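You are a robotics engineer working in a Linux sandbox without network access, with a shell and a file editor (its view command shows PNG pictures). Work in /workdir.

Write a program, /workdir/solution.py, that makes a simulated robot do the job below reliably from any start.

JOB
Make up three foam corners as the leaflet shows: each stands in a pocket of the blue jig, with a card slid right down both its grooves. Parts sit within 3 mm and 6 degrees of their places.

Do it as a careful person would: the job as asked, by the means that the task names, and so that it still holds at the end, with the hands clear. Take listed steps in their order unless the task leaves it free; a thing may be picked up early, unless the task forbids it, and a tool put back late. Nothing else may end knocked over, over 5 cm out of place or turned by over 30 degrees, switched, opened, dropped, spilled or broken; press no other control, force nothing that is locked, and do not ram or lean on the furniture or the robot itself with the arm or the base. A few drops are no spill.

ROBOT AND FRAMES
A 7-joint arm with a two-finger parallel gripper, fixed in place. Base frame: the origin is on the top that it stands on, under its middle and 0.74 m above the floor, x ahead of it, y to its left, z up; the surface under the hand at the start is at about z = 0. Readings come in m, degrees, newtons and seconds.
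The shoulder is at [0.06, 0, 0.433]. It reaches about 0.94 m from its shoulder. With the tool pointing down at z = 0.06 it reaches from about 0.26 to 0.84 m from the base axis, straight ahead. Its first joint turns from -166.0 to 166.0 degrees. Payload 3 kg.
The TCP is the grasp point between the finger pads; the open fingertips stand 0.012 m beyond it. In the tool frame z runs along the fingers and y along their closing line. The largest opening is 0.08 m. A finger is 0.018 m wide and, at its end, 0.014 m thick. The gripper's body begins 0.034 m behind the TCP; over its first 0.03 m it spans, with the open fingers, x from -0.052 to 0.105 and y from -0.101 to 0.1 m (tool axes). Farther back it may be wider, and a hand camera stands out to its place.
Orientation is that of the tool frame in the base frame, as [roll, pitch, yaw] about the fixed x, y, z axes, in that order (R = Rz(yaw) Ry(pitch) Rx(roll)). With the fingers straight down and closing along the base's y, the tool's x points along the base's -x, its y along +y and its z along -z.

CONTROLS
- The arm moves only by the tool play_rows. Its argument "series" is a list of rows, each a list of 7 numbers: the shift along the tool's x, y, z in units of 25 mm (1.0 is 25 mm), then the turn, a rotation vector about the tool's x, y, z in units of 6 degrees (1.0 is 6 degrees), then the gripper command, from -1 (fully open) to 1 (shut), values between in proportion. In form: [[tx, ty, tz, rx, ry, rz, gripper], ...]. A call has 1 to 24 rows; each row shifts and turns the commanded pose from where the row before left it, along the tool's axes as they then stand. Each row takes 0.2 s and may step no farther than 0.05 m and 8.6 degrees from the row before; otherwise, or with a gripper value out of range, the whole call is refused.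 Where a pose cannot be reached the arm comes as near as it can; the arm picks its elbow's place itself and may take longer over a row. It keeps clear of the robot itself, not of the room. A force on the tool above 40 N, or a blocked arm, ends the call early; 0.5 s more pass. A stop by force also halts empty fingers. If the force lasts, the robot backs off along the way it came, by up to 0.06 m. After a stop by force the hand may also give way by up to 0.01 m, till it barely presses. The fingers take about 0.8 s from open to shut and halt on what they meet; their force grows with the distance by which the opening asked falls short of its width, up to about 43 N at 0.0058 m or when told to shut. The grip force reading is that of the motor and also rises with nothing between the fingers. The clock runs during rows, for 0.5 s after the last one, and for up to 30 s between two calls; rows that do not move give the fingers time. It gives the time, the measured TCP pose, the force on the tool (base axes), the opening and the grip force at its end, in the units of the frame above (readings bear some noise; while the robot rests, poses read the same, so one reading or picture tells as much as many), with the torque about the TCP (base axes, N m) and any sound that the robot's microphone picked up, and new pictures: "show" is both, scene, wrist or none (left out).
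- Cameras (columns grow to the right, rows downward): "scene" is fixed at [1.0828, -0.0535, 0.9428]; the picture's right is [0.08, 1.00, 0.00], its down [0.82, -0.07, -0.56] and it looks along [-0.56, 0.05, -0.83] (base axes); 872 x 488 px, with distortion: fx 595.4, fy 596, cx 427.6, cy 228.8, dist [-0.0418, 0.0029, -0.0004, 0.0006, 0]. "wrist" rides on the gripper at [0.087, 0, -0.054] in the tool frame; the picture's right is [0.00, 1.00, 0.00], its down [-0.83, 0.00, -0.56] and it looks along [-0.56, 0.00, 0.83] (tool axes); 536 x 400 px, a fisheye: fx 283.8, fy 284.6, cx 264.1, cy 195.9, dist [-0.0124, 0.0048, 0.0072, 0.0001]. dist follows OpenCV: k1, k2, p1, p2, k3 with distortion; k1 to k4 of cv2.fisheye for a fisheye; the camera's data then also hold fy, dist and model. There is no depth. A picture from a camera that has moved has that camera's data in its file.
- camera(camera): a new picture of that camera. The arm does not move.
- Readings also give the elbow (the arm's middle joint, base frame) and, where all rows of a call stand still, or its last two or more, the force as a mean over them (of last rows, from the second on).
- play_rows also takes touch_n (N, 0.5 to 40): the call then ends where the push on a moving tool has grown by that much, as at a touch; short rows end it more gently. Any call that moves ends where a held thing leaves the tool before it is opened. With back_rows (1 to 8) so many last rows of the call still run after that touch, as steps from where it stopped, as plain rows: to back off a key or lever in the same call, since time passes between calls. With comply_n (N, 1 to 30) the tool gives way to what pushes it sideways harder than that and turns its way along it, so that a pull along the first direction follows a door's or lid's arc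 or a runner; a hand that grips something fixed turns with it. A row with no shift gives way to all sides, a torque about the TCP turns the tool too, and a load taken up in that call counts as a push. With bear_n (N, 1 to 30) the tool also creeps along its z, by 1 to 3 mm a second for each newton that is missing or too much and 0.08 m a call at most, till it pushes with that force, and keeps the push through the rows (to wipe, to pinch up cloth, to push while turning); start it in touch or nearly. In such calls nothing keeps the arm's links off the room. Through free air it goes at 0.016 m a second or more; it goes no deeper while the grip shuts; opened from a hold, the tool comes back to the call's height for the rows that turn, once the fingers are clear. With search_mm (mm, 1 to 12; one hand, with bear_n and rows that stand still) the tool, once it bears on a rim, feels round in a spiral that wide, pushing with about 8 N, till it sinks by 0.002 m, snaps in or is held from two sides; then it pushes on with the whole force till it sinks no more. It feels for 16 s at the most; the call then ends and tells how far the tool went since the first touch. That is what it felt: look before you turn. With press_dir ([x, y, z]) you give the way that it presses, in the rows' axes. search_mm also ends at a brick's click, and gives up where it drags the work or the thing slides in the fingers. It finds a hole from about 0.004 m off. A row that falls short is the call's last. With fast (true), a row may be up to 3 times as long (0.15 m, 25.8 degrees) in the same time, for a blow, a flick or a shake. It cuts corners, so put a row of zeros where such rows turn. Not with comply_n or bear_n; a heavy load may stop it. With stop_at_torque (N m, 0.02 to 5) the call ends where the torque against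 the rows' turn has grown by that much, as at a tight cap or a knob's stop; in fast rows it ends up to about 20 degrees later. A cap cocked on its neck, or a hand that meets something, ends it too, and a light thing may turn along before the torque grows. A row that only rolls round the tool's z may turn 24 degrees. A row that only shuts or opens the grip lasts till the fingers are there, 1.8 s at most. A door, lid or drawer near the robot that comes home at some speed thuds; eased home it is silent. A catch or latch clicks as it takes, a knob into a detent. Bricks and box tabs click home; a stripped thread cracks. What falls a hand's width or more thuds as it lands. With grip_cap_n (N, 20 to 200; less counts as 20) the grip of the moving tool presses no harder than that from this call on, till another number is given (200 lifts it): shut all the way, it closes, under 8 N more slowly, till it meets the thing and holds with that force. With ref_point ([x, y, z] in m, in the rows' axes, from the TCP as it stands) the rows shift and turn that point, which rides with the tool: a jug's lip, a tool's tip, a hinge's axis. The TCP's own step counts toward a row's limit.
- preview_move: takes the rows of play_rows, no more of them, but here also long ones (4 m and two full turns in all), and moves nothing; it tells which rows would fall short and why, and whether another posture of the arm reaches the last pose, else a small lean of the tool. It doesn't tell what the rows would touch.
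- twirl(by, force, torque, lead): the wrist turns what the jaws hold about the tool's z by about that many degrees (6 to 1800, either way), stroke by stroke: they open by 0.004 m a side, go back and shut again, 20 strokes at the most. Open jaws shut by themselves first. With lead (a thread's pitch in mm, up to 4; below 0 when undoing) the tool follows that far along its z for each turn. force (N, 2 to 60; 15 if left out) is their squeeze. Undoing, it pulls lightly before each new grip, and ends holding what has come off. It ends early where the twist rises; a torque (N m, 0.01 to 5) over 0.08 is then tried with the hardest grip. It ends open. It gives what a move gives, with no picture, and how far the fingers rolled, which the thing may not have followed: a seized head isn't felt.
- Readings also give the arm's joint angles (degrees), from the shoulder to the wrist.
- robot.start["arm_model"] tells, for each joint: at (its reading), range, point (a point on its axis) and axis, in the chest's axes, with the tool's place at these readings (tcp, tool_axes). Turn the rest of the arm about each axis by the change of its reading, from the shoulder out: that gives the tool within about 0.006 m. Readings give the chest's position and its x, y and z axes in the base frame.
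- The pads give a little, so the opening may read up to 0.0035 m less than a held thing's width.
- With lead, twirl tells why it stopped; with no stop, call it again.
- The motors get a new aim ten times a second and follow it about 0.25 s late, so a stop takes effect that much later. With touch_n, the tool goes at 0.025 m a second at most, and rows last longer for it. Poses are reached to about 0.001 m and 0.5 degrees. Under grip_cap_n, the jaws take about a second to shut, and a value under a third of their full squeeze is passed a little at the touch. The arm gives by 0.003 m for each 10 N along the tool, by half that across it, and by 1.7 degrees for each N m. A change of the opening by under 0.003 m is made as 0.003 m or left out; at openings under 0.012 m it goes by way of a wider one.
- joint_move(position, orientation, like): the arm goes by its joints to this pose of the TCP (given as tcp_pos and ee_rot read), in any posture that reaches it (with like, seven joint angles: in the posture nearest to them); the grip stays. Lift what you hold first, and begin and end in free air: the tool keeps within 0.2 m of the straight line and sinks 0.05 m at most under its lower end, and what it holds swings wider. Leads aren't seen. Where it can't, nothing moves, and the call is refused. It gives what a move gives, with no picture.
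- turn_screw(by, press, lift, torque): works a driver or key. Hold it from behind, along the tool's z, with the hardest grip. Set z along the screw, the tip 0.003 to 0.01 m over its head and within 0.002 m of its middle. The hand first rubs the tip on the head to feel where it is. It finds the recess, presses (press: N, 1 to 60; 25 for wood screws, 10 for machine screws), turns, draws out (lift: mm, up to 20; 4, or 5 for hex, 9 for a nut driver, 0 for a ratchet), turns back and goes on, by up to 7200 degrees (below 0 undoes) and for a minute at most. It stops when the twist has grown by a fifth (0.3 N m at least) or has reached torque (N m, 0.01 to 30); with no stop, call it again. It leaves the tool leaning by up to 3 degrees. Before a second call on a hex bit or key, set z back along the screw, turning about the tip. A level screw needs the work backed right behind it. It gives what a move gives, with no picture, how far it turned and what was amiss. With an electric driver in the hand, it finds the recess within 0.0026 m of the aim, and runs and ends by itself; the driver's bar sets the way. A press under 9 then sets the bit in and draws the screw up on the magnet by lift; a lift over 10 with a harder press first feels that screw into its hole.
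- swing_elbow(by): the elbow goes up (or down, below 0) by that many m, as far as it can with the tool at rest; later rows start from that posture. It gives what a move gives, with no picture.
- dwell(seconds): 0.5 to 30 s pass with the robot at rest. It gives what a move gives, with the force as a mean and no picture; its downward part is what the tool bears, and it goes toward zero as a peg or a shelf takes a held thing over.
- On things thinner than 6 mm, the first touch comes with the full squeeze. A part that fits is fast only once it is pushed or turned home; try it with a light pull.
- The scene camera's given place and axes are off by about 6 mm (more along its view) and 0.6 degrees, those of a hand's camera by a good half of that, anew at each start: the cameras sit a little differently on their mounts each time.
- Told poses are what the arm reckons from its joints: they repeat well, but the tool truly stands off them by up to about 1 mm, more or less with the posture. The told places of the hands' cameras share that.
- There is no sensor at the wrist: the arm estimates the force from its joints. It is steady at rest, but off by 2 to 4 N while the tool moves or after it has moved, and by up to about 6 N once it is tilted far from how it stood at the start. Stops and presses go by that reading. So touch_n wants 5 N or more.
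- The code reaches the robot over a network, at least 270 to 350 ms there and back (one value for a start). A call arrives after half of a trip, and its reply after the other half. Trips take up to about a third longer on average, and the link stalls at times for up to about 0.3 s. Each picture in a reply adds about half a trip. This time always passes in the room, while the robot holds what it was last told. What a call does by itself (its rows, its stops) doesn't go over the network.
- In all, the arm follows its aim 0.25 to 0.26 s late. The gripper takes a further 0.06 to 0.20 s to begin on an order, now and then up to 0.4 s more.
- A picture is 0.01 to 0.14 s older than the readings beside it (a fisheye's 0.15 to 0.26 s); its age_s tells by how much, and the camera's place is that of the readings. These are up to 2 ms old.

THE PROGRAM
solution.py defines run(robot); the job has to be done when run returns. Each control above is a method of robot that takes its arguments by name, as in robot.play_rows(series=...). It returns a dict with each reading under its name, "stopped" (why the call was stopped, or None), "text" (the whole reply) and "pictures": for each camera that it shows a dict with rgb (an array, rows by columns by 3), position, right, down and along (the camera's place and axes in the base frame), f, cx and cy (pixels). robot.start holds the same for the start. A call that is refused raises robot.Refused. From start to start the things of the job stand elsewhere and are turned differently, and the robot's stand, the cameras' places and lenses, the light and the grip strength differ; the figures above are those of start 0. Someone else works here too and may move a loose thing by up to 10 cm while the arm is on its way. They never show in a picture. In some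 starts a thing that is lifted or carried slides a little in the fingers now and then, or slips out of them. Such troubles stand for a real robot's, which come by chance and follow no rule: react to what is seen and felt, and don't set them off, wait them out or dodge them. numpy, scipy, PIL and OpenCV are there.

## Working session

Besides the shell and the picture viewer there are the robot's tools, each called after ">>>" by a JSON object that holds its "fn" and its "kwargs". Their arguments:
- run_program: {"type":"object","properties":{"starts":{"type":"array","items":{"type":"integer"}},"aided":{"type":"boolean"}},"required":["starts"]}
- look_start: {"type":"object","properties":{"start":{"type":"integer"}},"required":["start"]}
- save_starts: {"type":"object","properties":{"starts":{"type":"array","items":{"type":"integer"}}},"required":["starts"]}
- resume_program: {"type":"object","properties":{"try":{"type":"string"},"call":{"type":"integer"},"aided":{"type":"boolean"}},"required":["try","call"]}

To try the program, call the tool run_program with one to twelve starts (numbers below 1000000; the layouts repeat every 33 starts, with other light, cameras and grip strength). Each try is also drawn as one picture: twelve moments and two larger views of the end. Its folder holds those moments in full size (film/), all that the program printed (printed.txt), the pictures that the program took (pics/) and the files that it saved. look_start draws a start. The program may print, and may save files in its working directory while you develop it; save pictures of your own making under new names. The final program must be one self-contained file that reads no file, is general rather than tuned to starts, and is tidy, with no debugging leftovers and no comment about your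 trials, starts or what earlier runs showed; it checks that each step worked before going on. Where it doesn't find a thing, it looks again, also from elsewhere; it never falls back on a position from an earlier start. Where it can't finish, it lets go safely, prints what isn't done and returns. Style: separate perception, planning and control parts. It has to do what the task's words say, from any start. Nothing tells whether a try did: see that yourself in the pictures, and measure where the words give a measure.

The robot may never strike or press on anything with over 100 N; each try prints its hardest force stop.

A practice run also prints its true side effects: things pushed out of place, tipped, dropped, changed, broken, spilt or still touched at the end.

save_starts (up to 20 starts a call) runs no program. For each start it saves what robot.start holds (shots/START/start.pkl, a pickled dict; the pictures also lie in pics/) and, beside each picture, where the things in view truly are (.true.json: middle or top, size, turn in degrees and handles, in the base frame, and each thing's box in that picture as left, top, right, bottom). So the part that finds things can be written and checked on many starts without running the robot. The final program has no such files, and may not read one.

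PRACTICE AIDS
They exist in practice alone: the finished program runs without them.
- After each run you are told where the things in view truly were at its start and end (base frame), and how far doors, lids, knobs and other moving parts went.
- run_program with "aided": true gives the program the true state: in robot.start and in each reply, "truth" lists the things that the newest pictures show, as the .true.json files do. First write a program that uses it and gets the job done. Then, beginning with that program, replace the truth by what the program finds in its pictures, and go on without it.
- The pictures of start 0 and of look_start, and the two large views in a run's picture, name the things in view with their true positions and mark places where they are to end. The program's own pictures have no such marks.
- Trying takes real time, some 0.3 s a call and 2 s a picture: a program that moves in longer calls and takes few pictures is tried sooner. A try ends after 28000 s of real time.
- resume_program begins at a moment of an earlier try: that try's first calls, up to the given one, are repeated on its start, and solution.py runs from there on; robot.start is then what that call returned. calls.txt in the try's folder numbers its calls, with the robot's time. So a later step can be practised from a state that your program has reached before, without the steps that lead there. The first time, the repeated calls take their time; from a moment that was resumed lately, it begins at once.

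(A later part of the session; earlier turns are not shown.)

>>> {"fn": "run_program", "kwargs": {"starts": [14,8,20,26], "aided": true}}

```text
start 14: the program ran to its end; ended at 1552 s after 639 calls; force stops 0; side effects: none; picture: runs/048_start14/film.png
truly, at the start (base frame, m): corner jig middle [0.429, 0.357, 0.015], turned 140.0 degrees; grooved foam corner middle [0.87, 0.263, 0.056], turned 119.0 degrees; kraft facing card middle [0.167, 0.394, 0.047], turned 180.0 degrees; kraft facing card middle [0.167, 0.335, 0.047], turned 180.0 degrees; grooved foam corner middle [0.682, 0.277, 0.056], turned -88.0 degrees; kraft facing card middle [0.167, 0.284, 0.047], turned 180.0 degrees; kraft facing card middle [0.083, 0.39, 0.047], turned 180.0 degrees; grooved foam corner middle [0.745, 0.401, 0.056], turned 93.0 degrees; kraft facing card middle [0.083, 0.335, 0.047], turned 180.0 degrees; kraft facing card middle [0.083, 0.28, 0.047], turned 180.0 degrees; card stand middle [0.125, 0.337, 0.012], turned 180.0 degrees; corner leaflet middle [0.426, 0.001, 0.133], turned -166.0 degrees
truly, at the end (base frame, m): corner jig middle [0.429, 0.357, 0.015], turned 140.0 degrees; grooved foam corner middle [0.341, 0.434, 0.064], turned 140.0 degrees; kraft facing card middle [0.492, 0.278, 0.073], turned 140.0 degrees; kraft facing card middle [0.407, 0.351, 0.073], turned 140.0 degrees; grooved foam corner middle [0.515, 0.29, 0.064], turned 140.0 degrees; kraft facing card middle [0.318, 0.422, 0.073], turned 141.0 degrees; kraft facing card middle [0.541, 0.284, 0.073], turned -130.0 degrees; grooved foam corner middle [0.429, 0.362, 0.064], turned 140.0 degrees; kraft facing card middle [0.455, 0.356, 0.073], turned 51.0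 degrees; kraft facing card middle [0.367, 0.428, 0.073], turned 50.0 degrees; card stand middle [0.124, 0.337, 0.012], turned 179.0 degrees
53 Setback DROP card [167. 416. 178.]
53 Setback: the held thing left the tool (injected).
64 Done card v3/19 0.81 [169. 461.   4.] t86 n4 
64 Done drag [169. 461.  20.] > [ 90. 541.] 2s
83 Done card v3/22 0.82 [101. 536.   1.] t89 n2 
84 Done scoop lean 46 slant 0
105 Done restock True
140 Setback DROP card [166. 392. 225.]
140 Setback: stopped in row 7: the held thing left the tool; the commanded pose is now the measured one.
151 Done card v3/33 0.86 [ 29. 405.  15.] t71 n19 
151 Done shove [ 97. 414.  21.] > [ 37. 415.] 1s
166 Done card v3/36 0.88 [  2. 403.   4.] t93 n3 
166 Done shove [ 12. 349.  15.] > [ 12. 419.] 0s
180 Done card v3/39 0.89 [  2. 403.   4.] t93 n3 
180 Done drag [  2. 403.  20.] > [ 35. 541.] 3s
196 Done card v3/42 0.86 [ 17. 466.   2.] t91 n1 
196 Done drag [ 17. 466.  17.] > [ 35. 541.] 3s
211 Done card v3/45 0.86 [ 33. 533.   1.] t89 n2 
211 Done drag [ 33. 533.  17.] > [ 36. 543.] 4s
224 Done card v3/48 0.89 [ 35. 543.   1.] t91 n2 
225 Done scoop lean 46 slant 0
245 Done restock True
253 Setback DROP card [170. 418. 148.]
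253 Setback: stopped in row 4: the held thing left the tool; the commanded pose is now the measured one.
267 Done card v3/55 0.83 [175. 462.   4.] t86 n4 
267 Done drag [175. 462.  20.] > [ 85. 541.] 5s
284 Done card v3/58 0.85 [173. 464.   2.] t90 n3 
284 Done drag [173. 464.  18.] > [ 35. 542.] 5s
301 Done card v3/61 0.78 [ 43. 533.   2.] t91 n1 
302 Done scoop lean 51 slant 0
322 Done restock True
379 Setback DROP card [168. 363. 153.]
379 Setback: the held thing left the tool (injected).
391 Done card v3/79 0.78 [171. 416.  19.] t65 n25 
391 Done shove [129. 366.  45.] > [181. 427.] 0s
403 Done card v3/82 0.80 [174. 425.  17.] t112 n22 
403 Done shove [171. 365.  39.] > [174. 424.] 0s
417 Done card v3/85 0.74 [176. 437.  14.] t72 n18 
417 Done shove [220. 399.  21.] > [167. 445.] 1s
430 Done card v3/88 0.75 [169. 443.   6.] t85 n5 
430 Done drag [169. 443.  22.] > [ 86. 541.] 8s
448 Done card v3/91 0.79 [152. 465.   2.] t89 n3 
448 Done drag [152. 465.  17.] > [ 85. 541.] 7s
464 Done card v3/94 0.79 [ 87. 533.   1.] t91 n1 
465 Done scoop lean 46 slant 0
486 Done restock True
570 Setback DROP card [319. 424. 213.]
570 Setback: the held thing left the tool (injected).
636 Done: three corners are made up.

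start 8: the program ran to its end; ended at 3008 s after 1146 calls; force stops 6, the hardest at 40 N; side effects: none; picture: runs/048_start8/film.png
truly, at the start (base frame, m): corner jig middle [0.549, -0.054, 0.015], turned -134.0 degrees; grooved foam corner middle [0.759, -0.392, 0.056], turned 123.0 degrees; kraft facing card middle [0.438, 0.127, 0.047], turned 140.0 degrees; kraft facing card middle [0.401, 0.082, 0.047], turned 140.0 degrees; grooved foam corner middle [0.699, -0.282, 0.056], turned -149.0 degrees; kraft facing card middle [0.367, 0.043, 0.047], turned 140.0 degrees; kraft facing card middle [0.372, 0.178, 0.047], turned 140.0 degrees; grooved foam corner middle [0.882, -0.252, 0.057], turned -95.0 degrees; kraft facing card middle [0.337, 0.136, 0.047], turned 140.0 degrees; kraft facing card middle [0.301, 0.094, 0.047], turned 140.0 degrees; card stand middle [0.37, 0.11, 0.012], turned 140.0 degrees; corner leaflet middle [0.317, -0.32, 0.133], turned 127.0 degrees
truly, at the end (base frame, m): corner jig middle [0.549, -0.054, 0.015], turned -134.0 degrees; grooved foam corner middle [0.545, -0.054, 0.064], turned -134.0 degrees; kraft facing card middle [0.633, 0.004, 0.073], turned 46.0 degrees; kraft facing card middle [0.476, -0.16, 0.073], turned -135.0 degrees; grooved foam corner middle [0.623, 0.028, 0.064], turned -134.0 degrees; kraft facing card middle [0.555, -0.079, 0.073], turned 46.0 degrees; kraft facing card middle [0.632, 0.052, 0.073], turned 137.0 degrees; grooved foam corner middle [0.466, -0.136, 0.064], turned -134.0 degrees; kraft facing card middle [0.552, -0.03, 0.073], turned -44.0 degrees; kraft facing card middle [0.474, -0.111, 0.073], turned -45.0 degrees; card stand middle [0.369, 0.111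, 0.012], turned 140.0 degrees
 drag [350.  55.  38.] > [514. 248.] 8s
585 Done card v3/115 0.66 [352.  59.  18.] t84 n21 
588 Done card v4/116 0.63 [354.  60.  20.] t96 n24 
592 Done card v5/117 0.61 [352.  59.  18.] t95 n24 
594 Done card v6/118 0.85 [353.  61.  17.] t90 n26 
594 Done drag [353.  61.  38.] > [518. 211.] 9s
614 Done card v3/121 0.60 [353.  60.  19.] t97 n24 
617 Done card v4/122 0.65 [354.  61.  19.] t82 n21 
621 Done card v5/123 0.81 [353.  61.  17.] t89 n26 
621 Done drag [365.  77.  37.] > [530. 242.] 10s
640 Done card v3/126 0.54 [363.  60.  32.] t101 n62 [([353, 61, 17], 90)]
643 Done card v4/127 0.69 [353.  61.  18.] t84 n20 
643 Done drag [353.  61.  37.] > [528. 235.] 9s
660 Done card v3/130 0.62 [354.  61.  20.] t97 n25 
663 Done card v4/131 0.81 [353.  63.  16.] t89 n25 
663 Done drag [365.  80.  37.] > [530. 230.] 13s
710 Done card v3/146 0.88 [354.  64.  17.] t90 n25 
710 Done drag [354.  64.  37.] > [528. 235.] 11s
727 Done card v3/149 0.89 [356.  65.  16.] t91 n25 
727 Done drag [356.  65.  37.] > [492. 271.] 12s
746 Done card v3/152 0.85 [356.  70.  17.] t89 n25 
746 Done shove [330. 111.  21.] > [438.  23.] 1s
760 Done card v3/155 0.90 [357.  68.  16.] t90 n25 
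760 Done drag [357.  68.  37.] > [510. 252.] 15s
779 Done card v3/158 0.86 [365.  83.  23.] t70 n21 
779 Done shove [349.  17.  39.] > [427. 109.] 4s
795 Done card v3/161 0.85 [385. 143.  20.] t71 n19 
795 Done shove [414.  89.  39.] > [330. 248.] 0s
813 Done card v3/165 0.88 [305. 295.  19.] t108 n18 
813 Done drag [314. 277.  44.] > [419. 172.] 14s
827 Done card v3/169 0.85 [311. 289.  21.] t69 n21 
827 Done None 70s
924 Done restock False
924 Setback: no card is left in the stand.
933 Setback: the fingers met something on the way to the card stand.
996 Done card v3/217 0.87 [311. 291.  20.] t70 n20 
996 Done drag [311. 291.  39.] > [416. 171.] 15s
1013 Done card v3/220 0.87 [362. 234.  24.] t74 n22 
1013 Done shove [315. 280.  39.] > [387. 211.] 1s
1025 Done card v3/223 0.89 [385. 210.  14.] t109 n19 
1025 Done shove [323. 234.  21.] > [379. 212.] 0s
1037 Done card v3/226 0.89 [401. 201.   5.] t93 n6 
1037 Done drag [401. 201.  21.] > [477. 290.] 17s
1054 Done card v3/229 0.88 [435. 243.   1.] t90 n0 
1054 Done drag [435. 243.  16.] > [477. 290.] 16s
1068 Done card v3/232 0.90 [471. 282.   1.] t90 n2 
1068 Done drag [471. 282.  16.] > [478. 291.] 17s
1082 Done card v3/235 0.90 [478. 292.   1.] t89 n3 
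1083 Done scoop lean 61 slant 0
1104 Done restock True
1143 Done: three corners are made up.

start 20: the program ran to its end; ended at 3466 s after 1127 calls; force stops 6, the hardest at 40 N; side effects: none; picture: runs/048_start20/film.png
truly, at the start (base frame, m): corner jig middle [0.448, 0.305, 0.015], turned 144.0 degrees; grooved foam corner middle [0.858, 0.225, 0.056], turned -176.0 degrees; kraft facing card middle [0.217, 0.344, 0.047], turned 180.0 degrees; kraft facing card middle [0.217, 0.285, 0.047], turned 180.0 degrees; grooved foam corner middle [0.732, 0.227, 0.056], turned -88.0 degrees; kraft facing card middle [0.217, 0.234, 0.047], turned 180.0 degrees; kraft facing card middle [0.133, 0.34, 0.047], turned 180.0 degrees; grooved foam corner middle [0.779, 0.422, 0.055], turned 50.0 degrees; kraft facing card middle [0.133, 0.285, 0.047], turned 180.0 degrees; kraft facing card middle [0.133, 0.23, 0.047], turned 180.0 degrees; card stand middle [0.175, 0.287, 0.012], turned 180.0 degrees
truly, at the end (base frame, m): corner jig middle [0.448, 0.305, 0.015], turned 144.0 degrees; grooved foam corner middle [0.449, 0.31, 0.064], turned 144.0 degrees; kraft facing card middle [0.335, 0.364, 0.073], turned 144.0 degrees; kraft facing card middle [0.564, 0.238, 0.073], turned 54.0 degrees; grooved foam corner middle [0.539, 0.243, 0.064], turned 144.0 degrees; kraft facing card middle [0.474, 0.304, 0.073], turned 54.0 degrees; kraft facing card middle [0.516, 0.23, 0.073], turned 144.0 degrees; grooved foam corner middle [0.358, 0.377, 0.064], turned 144.0 degrees; kraft facing card middle [0.384, 0.372, 0.073], turned 54.0 degrees; kraft facing card middle [0.426, 0.297, 0.073], turned 144.0 degrees; card stand middle [0.176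, 0.287, 0.012], turned 180.0 degrees
0 [263. 483.   2.] t90 n4 
631 Done drag [263. 483.  17.] > [308. 483.] 14s
645 Done card v3/150 0.91 [306. 484.   1.] t90 n2 
645 Done drag [306. 484.  16.] > [261. 484.] 21s
658 Done card v3/153 0.91 [263. 486.   1.] t90 n4 
658 Done drag [263. 486.  17.] > [263. 441.] 23s
670 Done card v3/156 0.92 [264. 447.   1.] t90 n3 
670 Done drag [264. 447.  17.] > [294. 477.] 15s
684 Done card v3/159 0.91 [289. 471.   1.] t90 n2 
684 Done drag [289. 471.  17.] > [244. 456.] 16s
698 Done card v3/162 0.92 [248. 458.   1.] t90 n3 
698 Done drag [248. 458.  17.] > [293. 473.] 17s
711 Done card v3/165 0.84 [ 15. 440.   6.] t86 n6 
711 Done None 75s
718 Done card v3/168 0.93 [290. 470.   2.] t91 n3 
718 Done drag [290. 470.  18.] > [245. 470.] 18s
731 Done card v3/171 0.93 [251. 471.   1.] t91 n2 
731 Done drag [251. 471.  17.] > [296. 471.] 18s
743 Done card v3/174 0.91 [287. 472.   1.] t89 n2 
743 Done drag [287. 472.  16.] > [257. 442.] 20s
755 Done card v3/177 0.92 [262. 447.   1.] t90 n3 
755 Done drag [262. 447.  17.] > [292. 477.] 19s
769 Done card v3/180 0.90 [288. 473.   1.] t90 n2 
769 Done drag [288. 473.  16.] > [243. 458.] 21s
782 Done card v3/183 0.91 [251. 462.   1.] t90 n3 
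782 Done drag [251. 462.  17.] > [296. 477.] 20s
796 Done card v3/186 0.88 [292. 476.   1.] t91 n2 
796 Done drag [292. 476.  17.] > [247. 476.] 22s
810 Done card v3/189 0.91 [255. 477.   2.] t90 n4 
810 Done drag [255. 477.  17.] > [300. 477.] 22s
825 Done card v3/192 0.93 [294. 478.   1.] t90 n3 
825 Done drag [294. 478.  17.] > [249. 478.] 22s
838 Done card v3/195 0.92 [254. 479.   1.] t90 n4 
838 Done drag [254. 479.  17.] > [299. 479.] 22s
911 Done restock False
911 Setback: no card is left in the stand.
939 Done card v3/227 0.92 [297. 479.   1.] t90 n3 
939 Done drag [297. 479.  17.] > [252. 479.] 22s
954 Done card v3/230 0.91 [258. 480.   1.] t90 n4 
954 Done drag [258. 480.  17.] > [210. 493.] 24s
971 Done card v3/233 0.87 [218. 491.   1.] t89 n2 
972 Done scoop lean 51 slant 0
993 Done restock True
1027 Done card v3/242 0.92 [ 49. 324.   2.] t89 n4 
1027 Done drag [ 49. 324.  17.] > [ 60. 490.] 25s
1029 Setback: the arm fell short.
1045 Done card v3/246 0.86 [ 48. 324.   1.] t90 n1 
1045 Done drag [ 48. 324.  16.] > [ 60. 490.] 25s
1065 Done card v3/249 0.85 [ 55. 469.   1.] t91 n1 
1065 Done drag [ 55. 469.  16.] > [ 60. 490.] 25s
1077 Done card v3/252 0.89 [ 58. 489.   1.] t89 n1 
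1078 Done scoop lean 56 slant 0
1099 Done restock True
1124 Done: three corners are made up.

start 26: the program ran to its end; ended at 2509 s after 929 calls; force stops 2, the hardest at 40 N; side effects: none; picture: runs/048_start26/film.png
truly, at the start (base frame, m): corner jig middle [0.415, 0.337, 0.015], turned -180.0 degrees; grooved foam corner middle [0.906, 0.255, 0.053], turned 20.0 degrees; kraft facing card middle [0.167, 0.397, 0.047], turned 180.0 degrees; kraft facing card middle [0.167, 0.339, 0.047], turned 180.0 degrees; grooved foam corner middle [0.681, 0.278, 0.056], turned -88.0 degrees; kraft facing card middle [0.167, 0.287, 0.047], turned 180.0 degrees; kraft facing card middle [0.083, 0.394, 0.047], turned 180.0 degrees; grooved foam corner middle [0.789, 0.475, 0.055], turned 55.0 degrees; kraft facing card middle [0.083, 0.339, 0.047], turned 180.0 degrees; kraft facing card middle [0.083, 0.284, 0.047], turned 180.0 degrees; card stand middle [0.125, 0.34, 0.012], turned 180.0 degrees; corner leaflet middle [0.418, 0.017, 0.133], turned -175.0 degrees
truly, at the end (base frame, m): corner jig middle [0.415, 0.337, 0.015], turned -180.0 degrees; grooved foam corner middle [0.299, 0.341, 0.064], turned -180.0 degrees; kraft facing card middle [0.514, 0.316, 0.073], turned 0.0 degrees; kraft facing card middle [0.323, 0.353, 0.073], turned 90.0 degrees; grooved foam corner middle [0.524, 0.34, 0.064], turned -180.0 degrees; kraft facing card middle [0.436, 0.352, 0.073], turned 90.0 degrees; kraft facing card middle [0.548, 0.352, 0.073], turned 90.0 degrees; grooved foam corner middle [0.412, 0.341, 0.064], turned -180.0 degrees; kraft facing card middle [0.402, 0.317, 0.073], turned 0.0 degrees; kraft facing card middle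 [0.289, 0.318, 0.073], turned -180.0 degrees; card stand middle [0.126, 0.342, 0.012], turned 179.0 degrees
.   1.] t91 n1 
429 Done drag [223. 510.  17.] > [ 83. 542.] 7s
447 Done card v3/100 0.88 [214. 511.   2.] t90 n4 
447 Done drag [214. 511.  18.] > [ 83. 542.] 8s
461 Done card v3/103 0.91 [199. 514.   2.] t89 n4 
461 Done drag [199. 514.  18.] > [ 83. 542.] 8s
475 Done card v3/106 0.91 [188. 515.   2.] t92 n3 
475 Done drag [188. 515.  18.] > [ 83. 541.] 8s
491 Done card v3/109 0.92 [176. 517.   2.] t88 n3 
491 Done drag [176. 517.  18.] > [ 83. 541.] 8s
506 Done card v3/112 0.91 [164. 520.   2.] t88 n3 
506 Done drag [164. 520.  17.] > [ 83. 541.] 9s
521 Done card v3/115 0.89 [152. 521.   2.] t88 n2 
521 Done drag [152. 521.  18.] > [  8. 539.] 10s
538 Done card v3/118 0.86 [ 43. 533.   2.] t91 n2 
539 Done scoop lean 46 slant 0
559 Done restock True
616 Done card v3/135 0.36 [229. 415.  40.] t40 n72 [([265, 424, 1], 90)]
620 Done card v4/136 0.89 [264. 423.   2.] t92 n3 
620 Done drag [264. 423.  18.] > [264. 528.] 10s
636 Done card v3/139 0.91 [262. 485.   2.] t90 n2 
636 Done drag [262. 485.  17.] > [258. 542.] 11s
651 Done card v3/142 0.90 [258. 495.   2.] t90 n2 
651 Done drag [258. 495.  17.] > [258. 542.] 13s
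664 Done card v3/145 0.89 [257. 500.   1.] t90 n2 
664 Done drag [257. 500.  17.] > [208. 542.] 12s
677 Done card v3/148 0.90 [250. 504.   2.] t90 n3 
677 Done drag [250. 504.  17.] > [258. 542.] 12s
691 Done card v3/151 0.88 [249. 510.   2.] t90 n3 
691 Done drag [249. 510.  17.] > [258. 541.] 14s
705 Done card v3/154 0.89 [250. 514.   2.] t90 n3 
705 Done drag [250. 514.  17.] > [208. 542.] 12s
719 Done card v3/157 0.89 [243. 516.   2.] t90 n4 
719 Done drag [243. 516.  18.] > [233. 541.] 15s
733 Done card v3/160 0.89 [241. 520.   2.] t90 n4 
733 Done drag [241. 520.  17.] > [283. 542.] 14s
746 Done card v3/163 0.89 [248. 526.   2.] t90 n3 
746 Done drag [248. 526.  17.] > [258. 542.] 14s
755 Done restock False
788 Done card v3/170 0.89 [250. 530.   1.] t90 n3 
788 Done drag [250. 530.  17.] > [258. 542.] 21s
804 Done card v3/173 0.90 [250. 532.   2.] t89 n3 
804 Done drag [250. 532.  17.] > [208. 542.] 23s
817 Done card v3/176 0.92 [244. 532.   2.] t90 n3 
817 Done drag [244. 532.  17.] > [158. 542.] 16s
830 Done card v3/179 0.92 [235. 531.   2.] t90 n4 
830 Done drag [235. 531.  18.] > [233. 542.] 16s
844 Done card v3/182 0.91 [235. 534.   1.] t89 n3 
844 Done drag [247. 518.  17.] > [271. 531.] 17s
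859 Done card v3/185 0.91 [243. 539.   2.] t89 n2 
860 Done scoop lean 51 slant 0
880 Done restock True
926 Done: three corners are made up.
```

```bash
cd /workdir; ls; wc -l src/*.py; ls runs | tail -8; cat dev/build.sh
```

```text
dev
pics
runs
shots
solution.py
src
start0
tmp
   248 src/a_head.py
   235 src/b_view.py
   351 src/c_find.py
   139 src/c_stray.py
   367 src/d_plan.py
   202 src/d_stray.py
   123 src/e_control.py
   297 src/f_scout.py
   535 src/g_job.py
  2497 total
045_start5
045_start8
046_start17
047_start17
048_start14
048_start20
048_start26
048_start8
#!/bin/bash
cd /workdir
if [ "$1" = final ]; then cat src/*.py > solution.py; else cat src/*.py dev/debug.py > solution.py; fi
python3 -c "import ast;ast.parse(open('/workdir/solution.py').read())" && wc -l solution.py
```

```bash
cd /workdir; cat src/d_stray.py
```

```text
SCOOP_OPENING, SCOOP_ANGLES, OVERHANG = 28 * MM, (30, 35, 40, 45), 28 * MM
SLANTS, SHOVE_HEIGHTS = (0, 22, 45), np.array([3, 9, 17, 27, 33, 46, 60]) * MM
HALF_TURN = level_pose(0, 0, 0, 180)
FACE_UP = make_pose((0, -CARD_HEIGHT / 2, MM), turn([1, 0, 0], -90))


def stands_at(card, place):
    """Whether a card stands at a place, whichever way round or up."""
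    offset = transform(inverse(place), transform(card, CARD.middle)) - CARD.middle
    return np.all(np.abs(offset) < np.array([5, 2, 4]) * MM) and min(np.abs(np.diag(card.T @ place)[1:3])) > 0.99


def hand_has_room(poses, opening, things, edge, margin=2 * MM):
    """Whether the hand keeps clear of the things and of the table, which ends at its edge, at all these poses."""
    for tool in poses:
        points = points_of(whole_hand(tool, opening))
        beyond, above = transform(inverse(edge.pose), points)[:, 1:].T
        if np.maximum(beyond, above).min() < margin or gap_from(points, things) < margin:
            return False
    return True


def scoops(reach, card, edge, things, stretch=0.01):
    """Ways to take a stray card by a free end, which one pad raises till it lies along the fingers.

    Each is the tool's poses from the approach to the pinch, and the card in the tool's frame.
    """
    for slant, lying in itertools.product(SLANTS, sorted((card, card @ END_FOR_END), key=lambda pose: -pose[2, 2])):
        held, lying = card_in_hand(CARD_GRIP_DEPTHS[0], slant), lying if lying[2, 1] > 0 else lying @ HALF_TURN
        steep = lying[2, 1] < 0.5
        slope = 90 if steep else np.degrees(np.arctan2(lying[2, 2], lying[2, 1]))
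        if slope < -10 or (slant and not steep):
            continue
        for rise in sorted({min(90 - slope, angle) for angle in SCOOP_ANGLES}):
            raised = lying @ make_pose(axes=turn([1, 0, 0], -rise))
            contact = transform(raised, [0, -SCOOP_OPENING / 2, CARD_HEIGHT - MM])
            ends = [transform(lying, turn([1, 0, 0], -angle) @ UP * (CARD_HEIGHT + room)) for angle, room
                    in [(0, 5 * MM)] + [(angle, -1.5 * MM) for angle in np.arange(0, rise - 12, 6)]]
            for tool in sorted((raised @ flip @ inverse(held) for flip in (np.eye(4), HALF_TURN)),
                               key=lambda pose: -reach.roll_spare(pose)):
                way = [shifted(tool, end - contact) for end in ends * (len(ends) > 1)] + [tool]
                way.insert(0, backed_off(way[0], 0.03))
                if (lean_of(tool) < 70 and reach.allows(way, stretch, 10 + stretch / 2 / MM)
                        and hand_has_room(way[:2] + way[:1:-3], SCOOP_OPENING, things, edge)):
                    yield way, held


def footing(card):
    """A level pose on the table under a card's middle, with its y along the card."""
    return level_pose(*transform(card, CARD.middle)[:2], 0, np.degrees(np.arctan2(-card[0, 2], card[1, 2])))


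def lies_on_the_table(card):
    return transform(card, CARD_OUTLINE)[:, 2].max() < 5 * MM


def card_can_slide(card, shift, things):
    """Whether a card can slide so far without getting any deeper into the things than it seems to be."""
    count, points = int(np.linalg.norm(shift) / (6 * MM)) + 1, transform(card, CARD.edge_points)
    swept = points + np.arange(1, count + 1)[:, None, None] / count * shift
    return gap_from(swept.reshape(-1, 3), things) > min(gap_from(points, things), 0) - 1.5 * MM


def fingers_can_pass(reach, start, goal, opening, edge, things):
    way = [start, *reach.path(start, goal, 0.012, 15)]
    return (min(map(reach.radius, way)) > CARD_RADIUS - 0.04 and reach.allows(way)
            and hand_has_room(way, opening, things, edge))


def shoves(reach, card, edge, things):
    """Pushes on a raised edge of a card that slide it off what it rests on: the tool's start, goal and opening."""
    points, middle = transform(card, CARD.edge_points), transform(card, CARD.middle)
    lines = [np.cross(card[:3, 1], UP) if abs(card[2, 1]) < 0.98 else card[:3, 0]]
    lines += [pose[:3, 0] for solid, pose in things if solid in (JIG, STAND)]
    options = []
    for line, quarter in itertools.product(lines, range(0, 360, 90)):
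        frame = level_pose(*middle[:2], 0, np.degrees(np.arctan2(line[1], line[0])) + quarter)
        shifts = (length * frame[:3, 0] for length in np.arange(0.03, 0.25, 0.01))
        shift = next((s for s in shifts if gap_from(points * [1, 1, 0] + s + 3 * MM * UP, things) > 8 * MM), None)
        if shift is None or edge.margin(shifted(frame, shift)) < 0.03 or not card_can_slide(card, shift, things):
            continue
        along, across, up = transform(inverse(frame), points).T
        for height, aside in itertools.product(SHOVE_HEIGHTS, np.arange(-30, 31, 5) * MM):
            met = (np.abs(across - aside) < 7 * MM) & (up > height + 4 * MM) & (up < height + 0.025)
            if met.any():
                start = frame @ level_pose(along[met].min() - 0.022, aside, height + FINGERTIP)
                options.append((np.linalg.norm(shift) + 3 * abs(aside) + height, start, shift + 0.01 * unit(shift)))
    for (_, start, shift), yaw in itertools.product(sorted(options, key=lambda option: option[0]), (90, 270, 0, 180)):
        tool = start @ make_pose(axes=turn(UP, yaw) @ HAND_DOWN)
        if (hand_has_room([tool, shifted(tool, 0.02 * UP)], 0, [(CARD, card)], edge)
                and fingers_can_pass(reach, tool, shifted(tool, shift), 0, edge, things)):
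            yield tool, shifted(tool, shift), 0.0


def plan_press(reach, card, shift, twist, edge, things):
    """Where fingertips can press on a card to drag and twist it: the tool's start, goal and opening; or None."""
    place = footing(card)
    grips = itertools.product(np.array([0, -20, 20]) * MM, (90, 60, 120, 30, 150, 0), [8 * MM])
    for (along, yaw, opening), flip in itertools.product([(0, 0, 46 * MM)] if twist else grips, (0, 180)):
        height = transform(card, CARD.middle + along * UP)[2] + MM + 0.012 * np.tan(np.arccos(abs(card[2, 1])))
        start = place @ make_pose((0, along, height + FINGERTIP + 2 * MM), turn(UP, yaw + flip) @ HAND_DOWN)
        goal = make_pose(start[:3, 3] + shift, turn(UP, twist) @ start[:3, :3])
        if edge.inside(goal) > 5 * MM and fingers_can_pass(reach, start, goal, opening, edge, things):
            return start, goal, opening
    return None


def jutting_places(reach, askew, edge, things):
    """Places where a card, lying so much askew, juts over the table's edge and can well be scooped up."""
    inside = CARD_HEIGHT / 2 * np.cos(np.radians(askew)) - OVERHANG
    places = [edge.pose @ level_pose(x, -inside, 0, askew) for x in np.arange(*np.add(edge.span, (0.04, -0.04)), 0.025)]
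    return [place for place in places if any(scoops(reach, place @ FACE_UP, edge, things, 0.022))]


def stopovers(place, goals, edge, things):
    """Places for a card on its way round the things, each with the length of the way left to the nearest goal."""
    cell, ticks = 0.015, np.arange(-36, 37)
    spots = place[:3, 3] + cell * np.array([[[x, y, 0] for y in ticks] for x in ticks])
    points = (spots[:, :, None] + CARD.edge_points[::7] @ (place @ FACE_UP)[:3, :3].T
              + (place @ FACE_UP - place)[:3, 3]).reshape(-1, 3)
    room = np.min([solid.distance(transform(inverse(pose), points)) for solid, pose in things], axis=0)
    free = room.reshape(*spots.shape[:2], -1).min(axis=2) > 2 * MM
    free[free] = [edge.margin(make_pose(spot)) > 0.018 for spot in spots[free]]
    left = np.min([np.linalg.norm(spots - goal[:3, 3], axis=2) for goal in goals], axis=0)
    left[left > 2 * cell] = np.inf
    for _ in range(100):
        left = np.where(free, grey_erosion(left, structure=-cell * np.hypot(*np.mgrid[-1:2, -1:2])), np.inf)
    return [(make_pose(spot, place[:3, :3]), way) for spot, way in zip(spots[left < np.inf], left[left < np.inf])]


def drags(reach, card, edge, things):
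    """Drags that bring a lying card towards a place where it can be scooped up: the tool's start, goal and opening."""
    place = footing(card)
    askew = (yaw_of(place) - yaw_of(edge.pose) + 90) % 180 - 90
    for wanted in sorted([0, 25, -25] + [askew] * int(abs(askew) < 40), key=lambda angle: abs(angle - askew)):
        if not (goals := jutting_places(reach, wanted, edge, things)):
            continue
        twist = np.clip(wanted - askew, -70, 70) * lies_on_the_table(card)
        options = [((goal - place)[:3, 3], twist, 0.0) for goal in goals]
        options += [((stop - place)[:3, 3], 0, way + 0.03) for stop, way in stopovers(place, goals, edge, things)
                    if apart(stop, place)[0] > 0.035]
        options.sort(key=lambda option: np.linalg.norm(option[0]) + 1.3 * option[2])
        for shift, twist, _ in itertools.islice((o for o in options if card_can_slide(card, o[0], things)), 30):
            if press := plan_press(reach, card, shift, twist, edge, things):
                yield press


def plan_nudge(reach, card, futile, edge, things):
    """The next shove or drag for a stray card, unlike those that have been of no use; None if there is none."""
    options = itertools.chain([] if lies_on_the_table(card) else shoves(reach, card, edge, things),
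                              drags(reach, card, edge, things) if abs(card[2, 1]) > 0.88 else [])
    return next((nudge for nudge in options
                 if all(apart(nudge[0], start)[0] + apart(nudge[1], goal)[0] > 0.04 for start, goal, _ in futile)), None)


HINGE, HOOK, SADDLE_OPENING = np.array([14.75, -14.75, 0]) * MM, np.array([-9, 9, 92]) * MM, 66 * MM


def lies_like_a_roof(foam):
    return foam[2, :3] @ APEX > 0.9


def plan_tipping(reach, foam, edge, things, margin=0.0):
    """Poses of the shut fingers that slip under the ridge of a corner lying like a roof, and tip it onto its floor."""
    def tipped(angle):
        return foam @ turn_about(HINGE, np.cross(UP, APEX), angle)

    if edge.inside(tipped(90)) < 0.03 + margin or gap([(FOAM, tipped(80))], tall(things)) <= margin:
        return None
    for lean in (45, 35):
        tool = foam @ make_pose(HOOK, turn(np.cross(APEX, UP), lean) @ np.c_[-UP, np.cross(APEX, UP), -APEX])
        tool = tool @ make_pose((-11 * MM, 0, -3 * MM))
        way = [backed_off(tool, 0.035)] + [shifted(tool, transform(tipped(angle), HOOK) - transform(foam, HOOK))
                                           for angle in range(0, 64, 9)]
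        if (reach.allows(way, LEAST_SPARE + margin, 15 + 2 * margin / MM)
                and gap(whole_hand(way[0], 0), things) > margin and hand_has_room(way, 0, things, edge)):
            return way
    return None


def plan_saddle(reach, foam, edge, things):
    """Poses of fingers astride a corner's ridge that turn it, push it sideways and turn it so that it can be tipped."""
    ridge, along = transform(foam, APEX_FOOT + 45 * MM * UP), unit(foam[:3, 2] * [1, 1, 0])
    starts = [make_pose(ridge - (SADDLE_OPENING / 2 - FINGERTIP - MM) * UP, np.c_[way, np.cross(way, UP), -UP])
              for way in (along, -along)]
    twists, lengths = range(-120, 121, 30), (0, 0.04, -0.04, 0.08, -0.08, 0.13, -0.13)
    progress = np.clip(np.linspace(0, 3, 10)[:, None] - [0, 1, 2], 0, 1)
    for first, length, second in sorted(itertools.product(twists, lengths, twists),
                                        key=lambda move: np.abs(move) @ [1, 2 / MM, 1])[1:]:
        shift = length * turn(UP, first) @ np.cross(UP, along)
        changes = [shifted(turn_about(ridge, UP, a * first + c * second), b * shift) for a, b, c in progress]
        if (plan_tipping(reach, changes[-1] @ foam, edge, things, 10 * MM)
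                and all(gap([(FOAM, change @ foam)], things) > -4 * MM for change in changes)):
            for start in starts:
                way = [change @ start for change in changes]
                headings = [reach.split(pose)[1] for pose in way]
                if (reach.allows(way) and np.abs(np.diff(headings)).max() < 90
                        and hand_has_room(way, SADDLE_OPENING, tall(things), edge)):
                    return way[::3]
    return None
```

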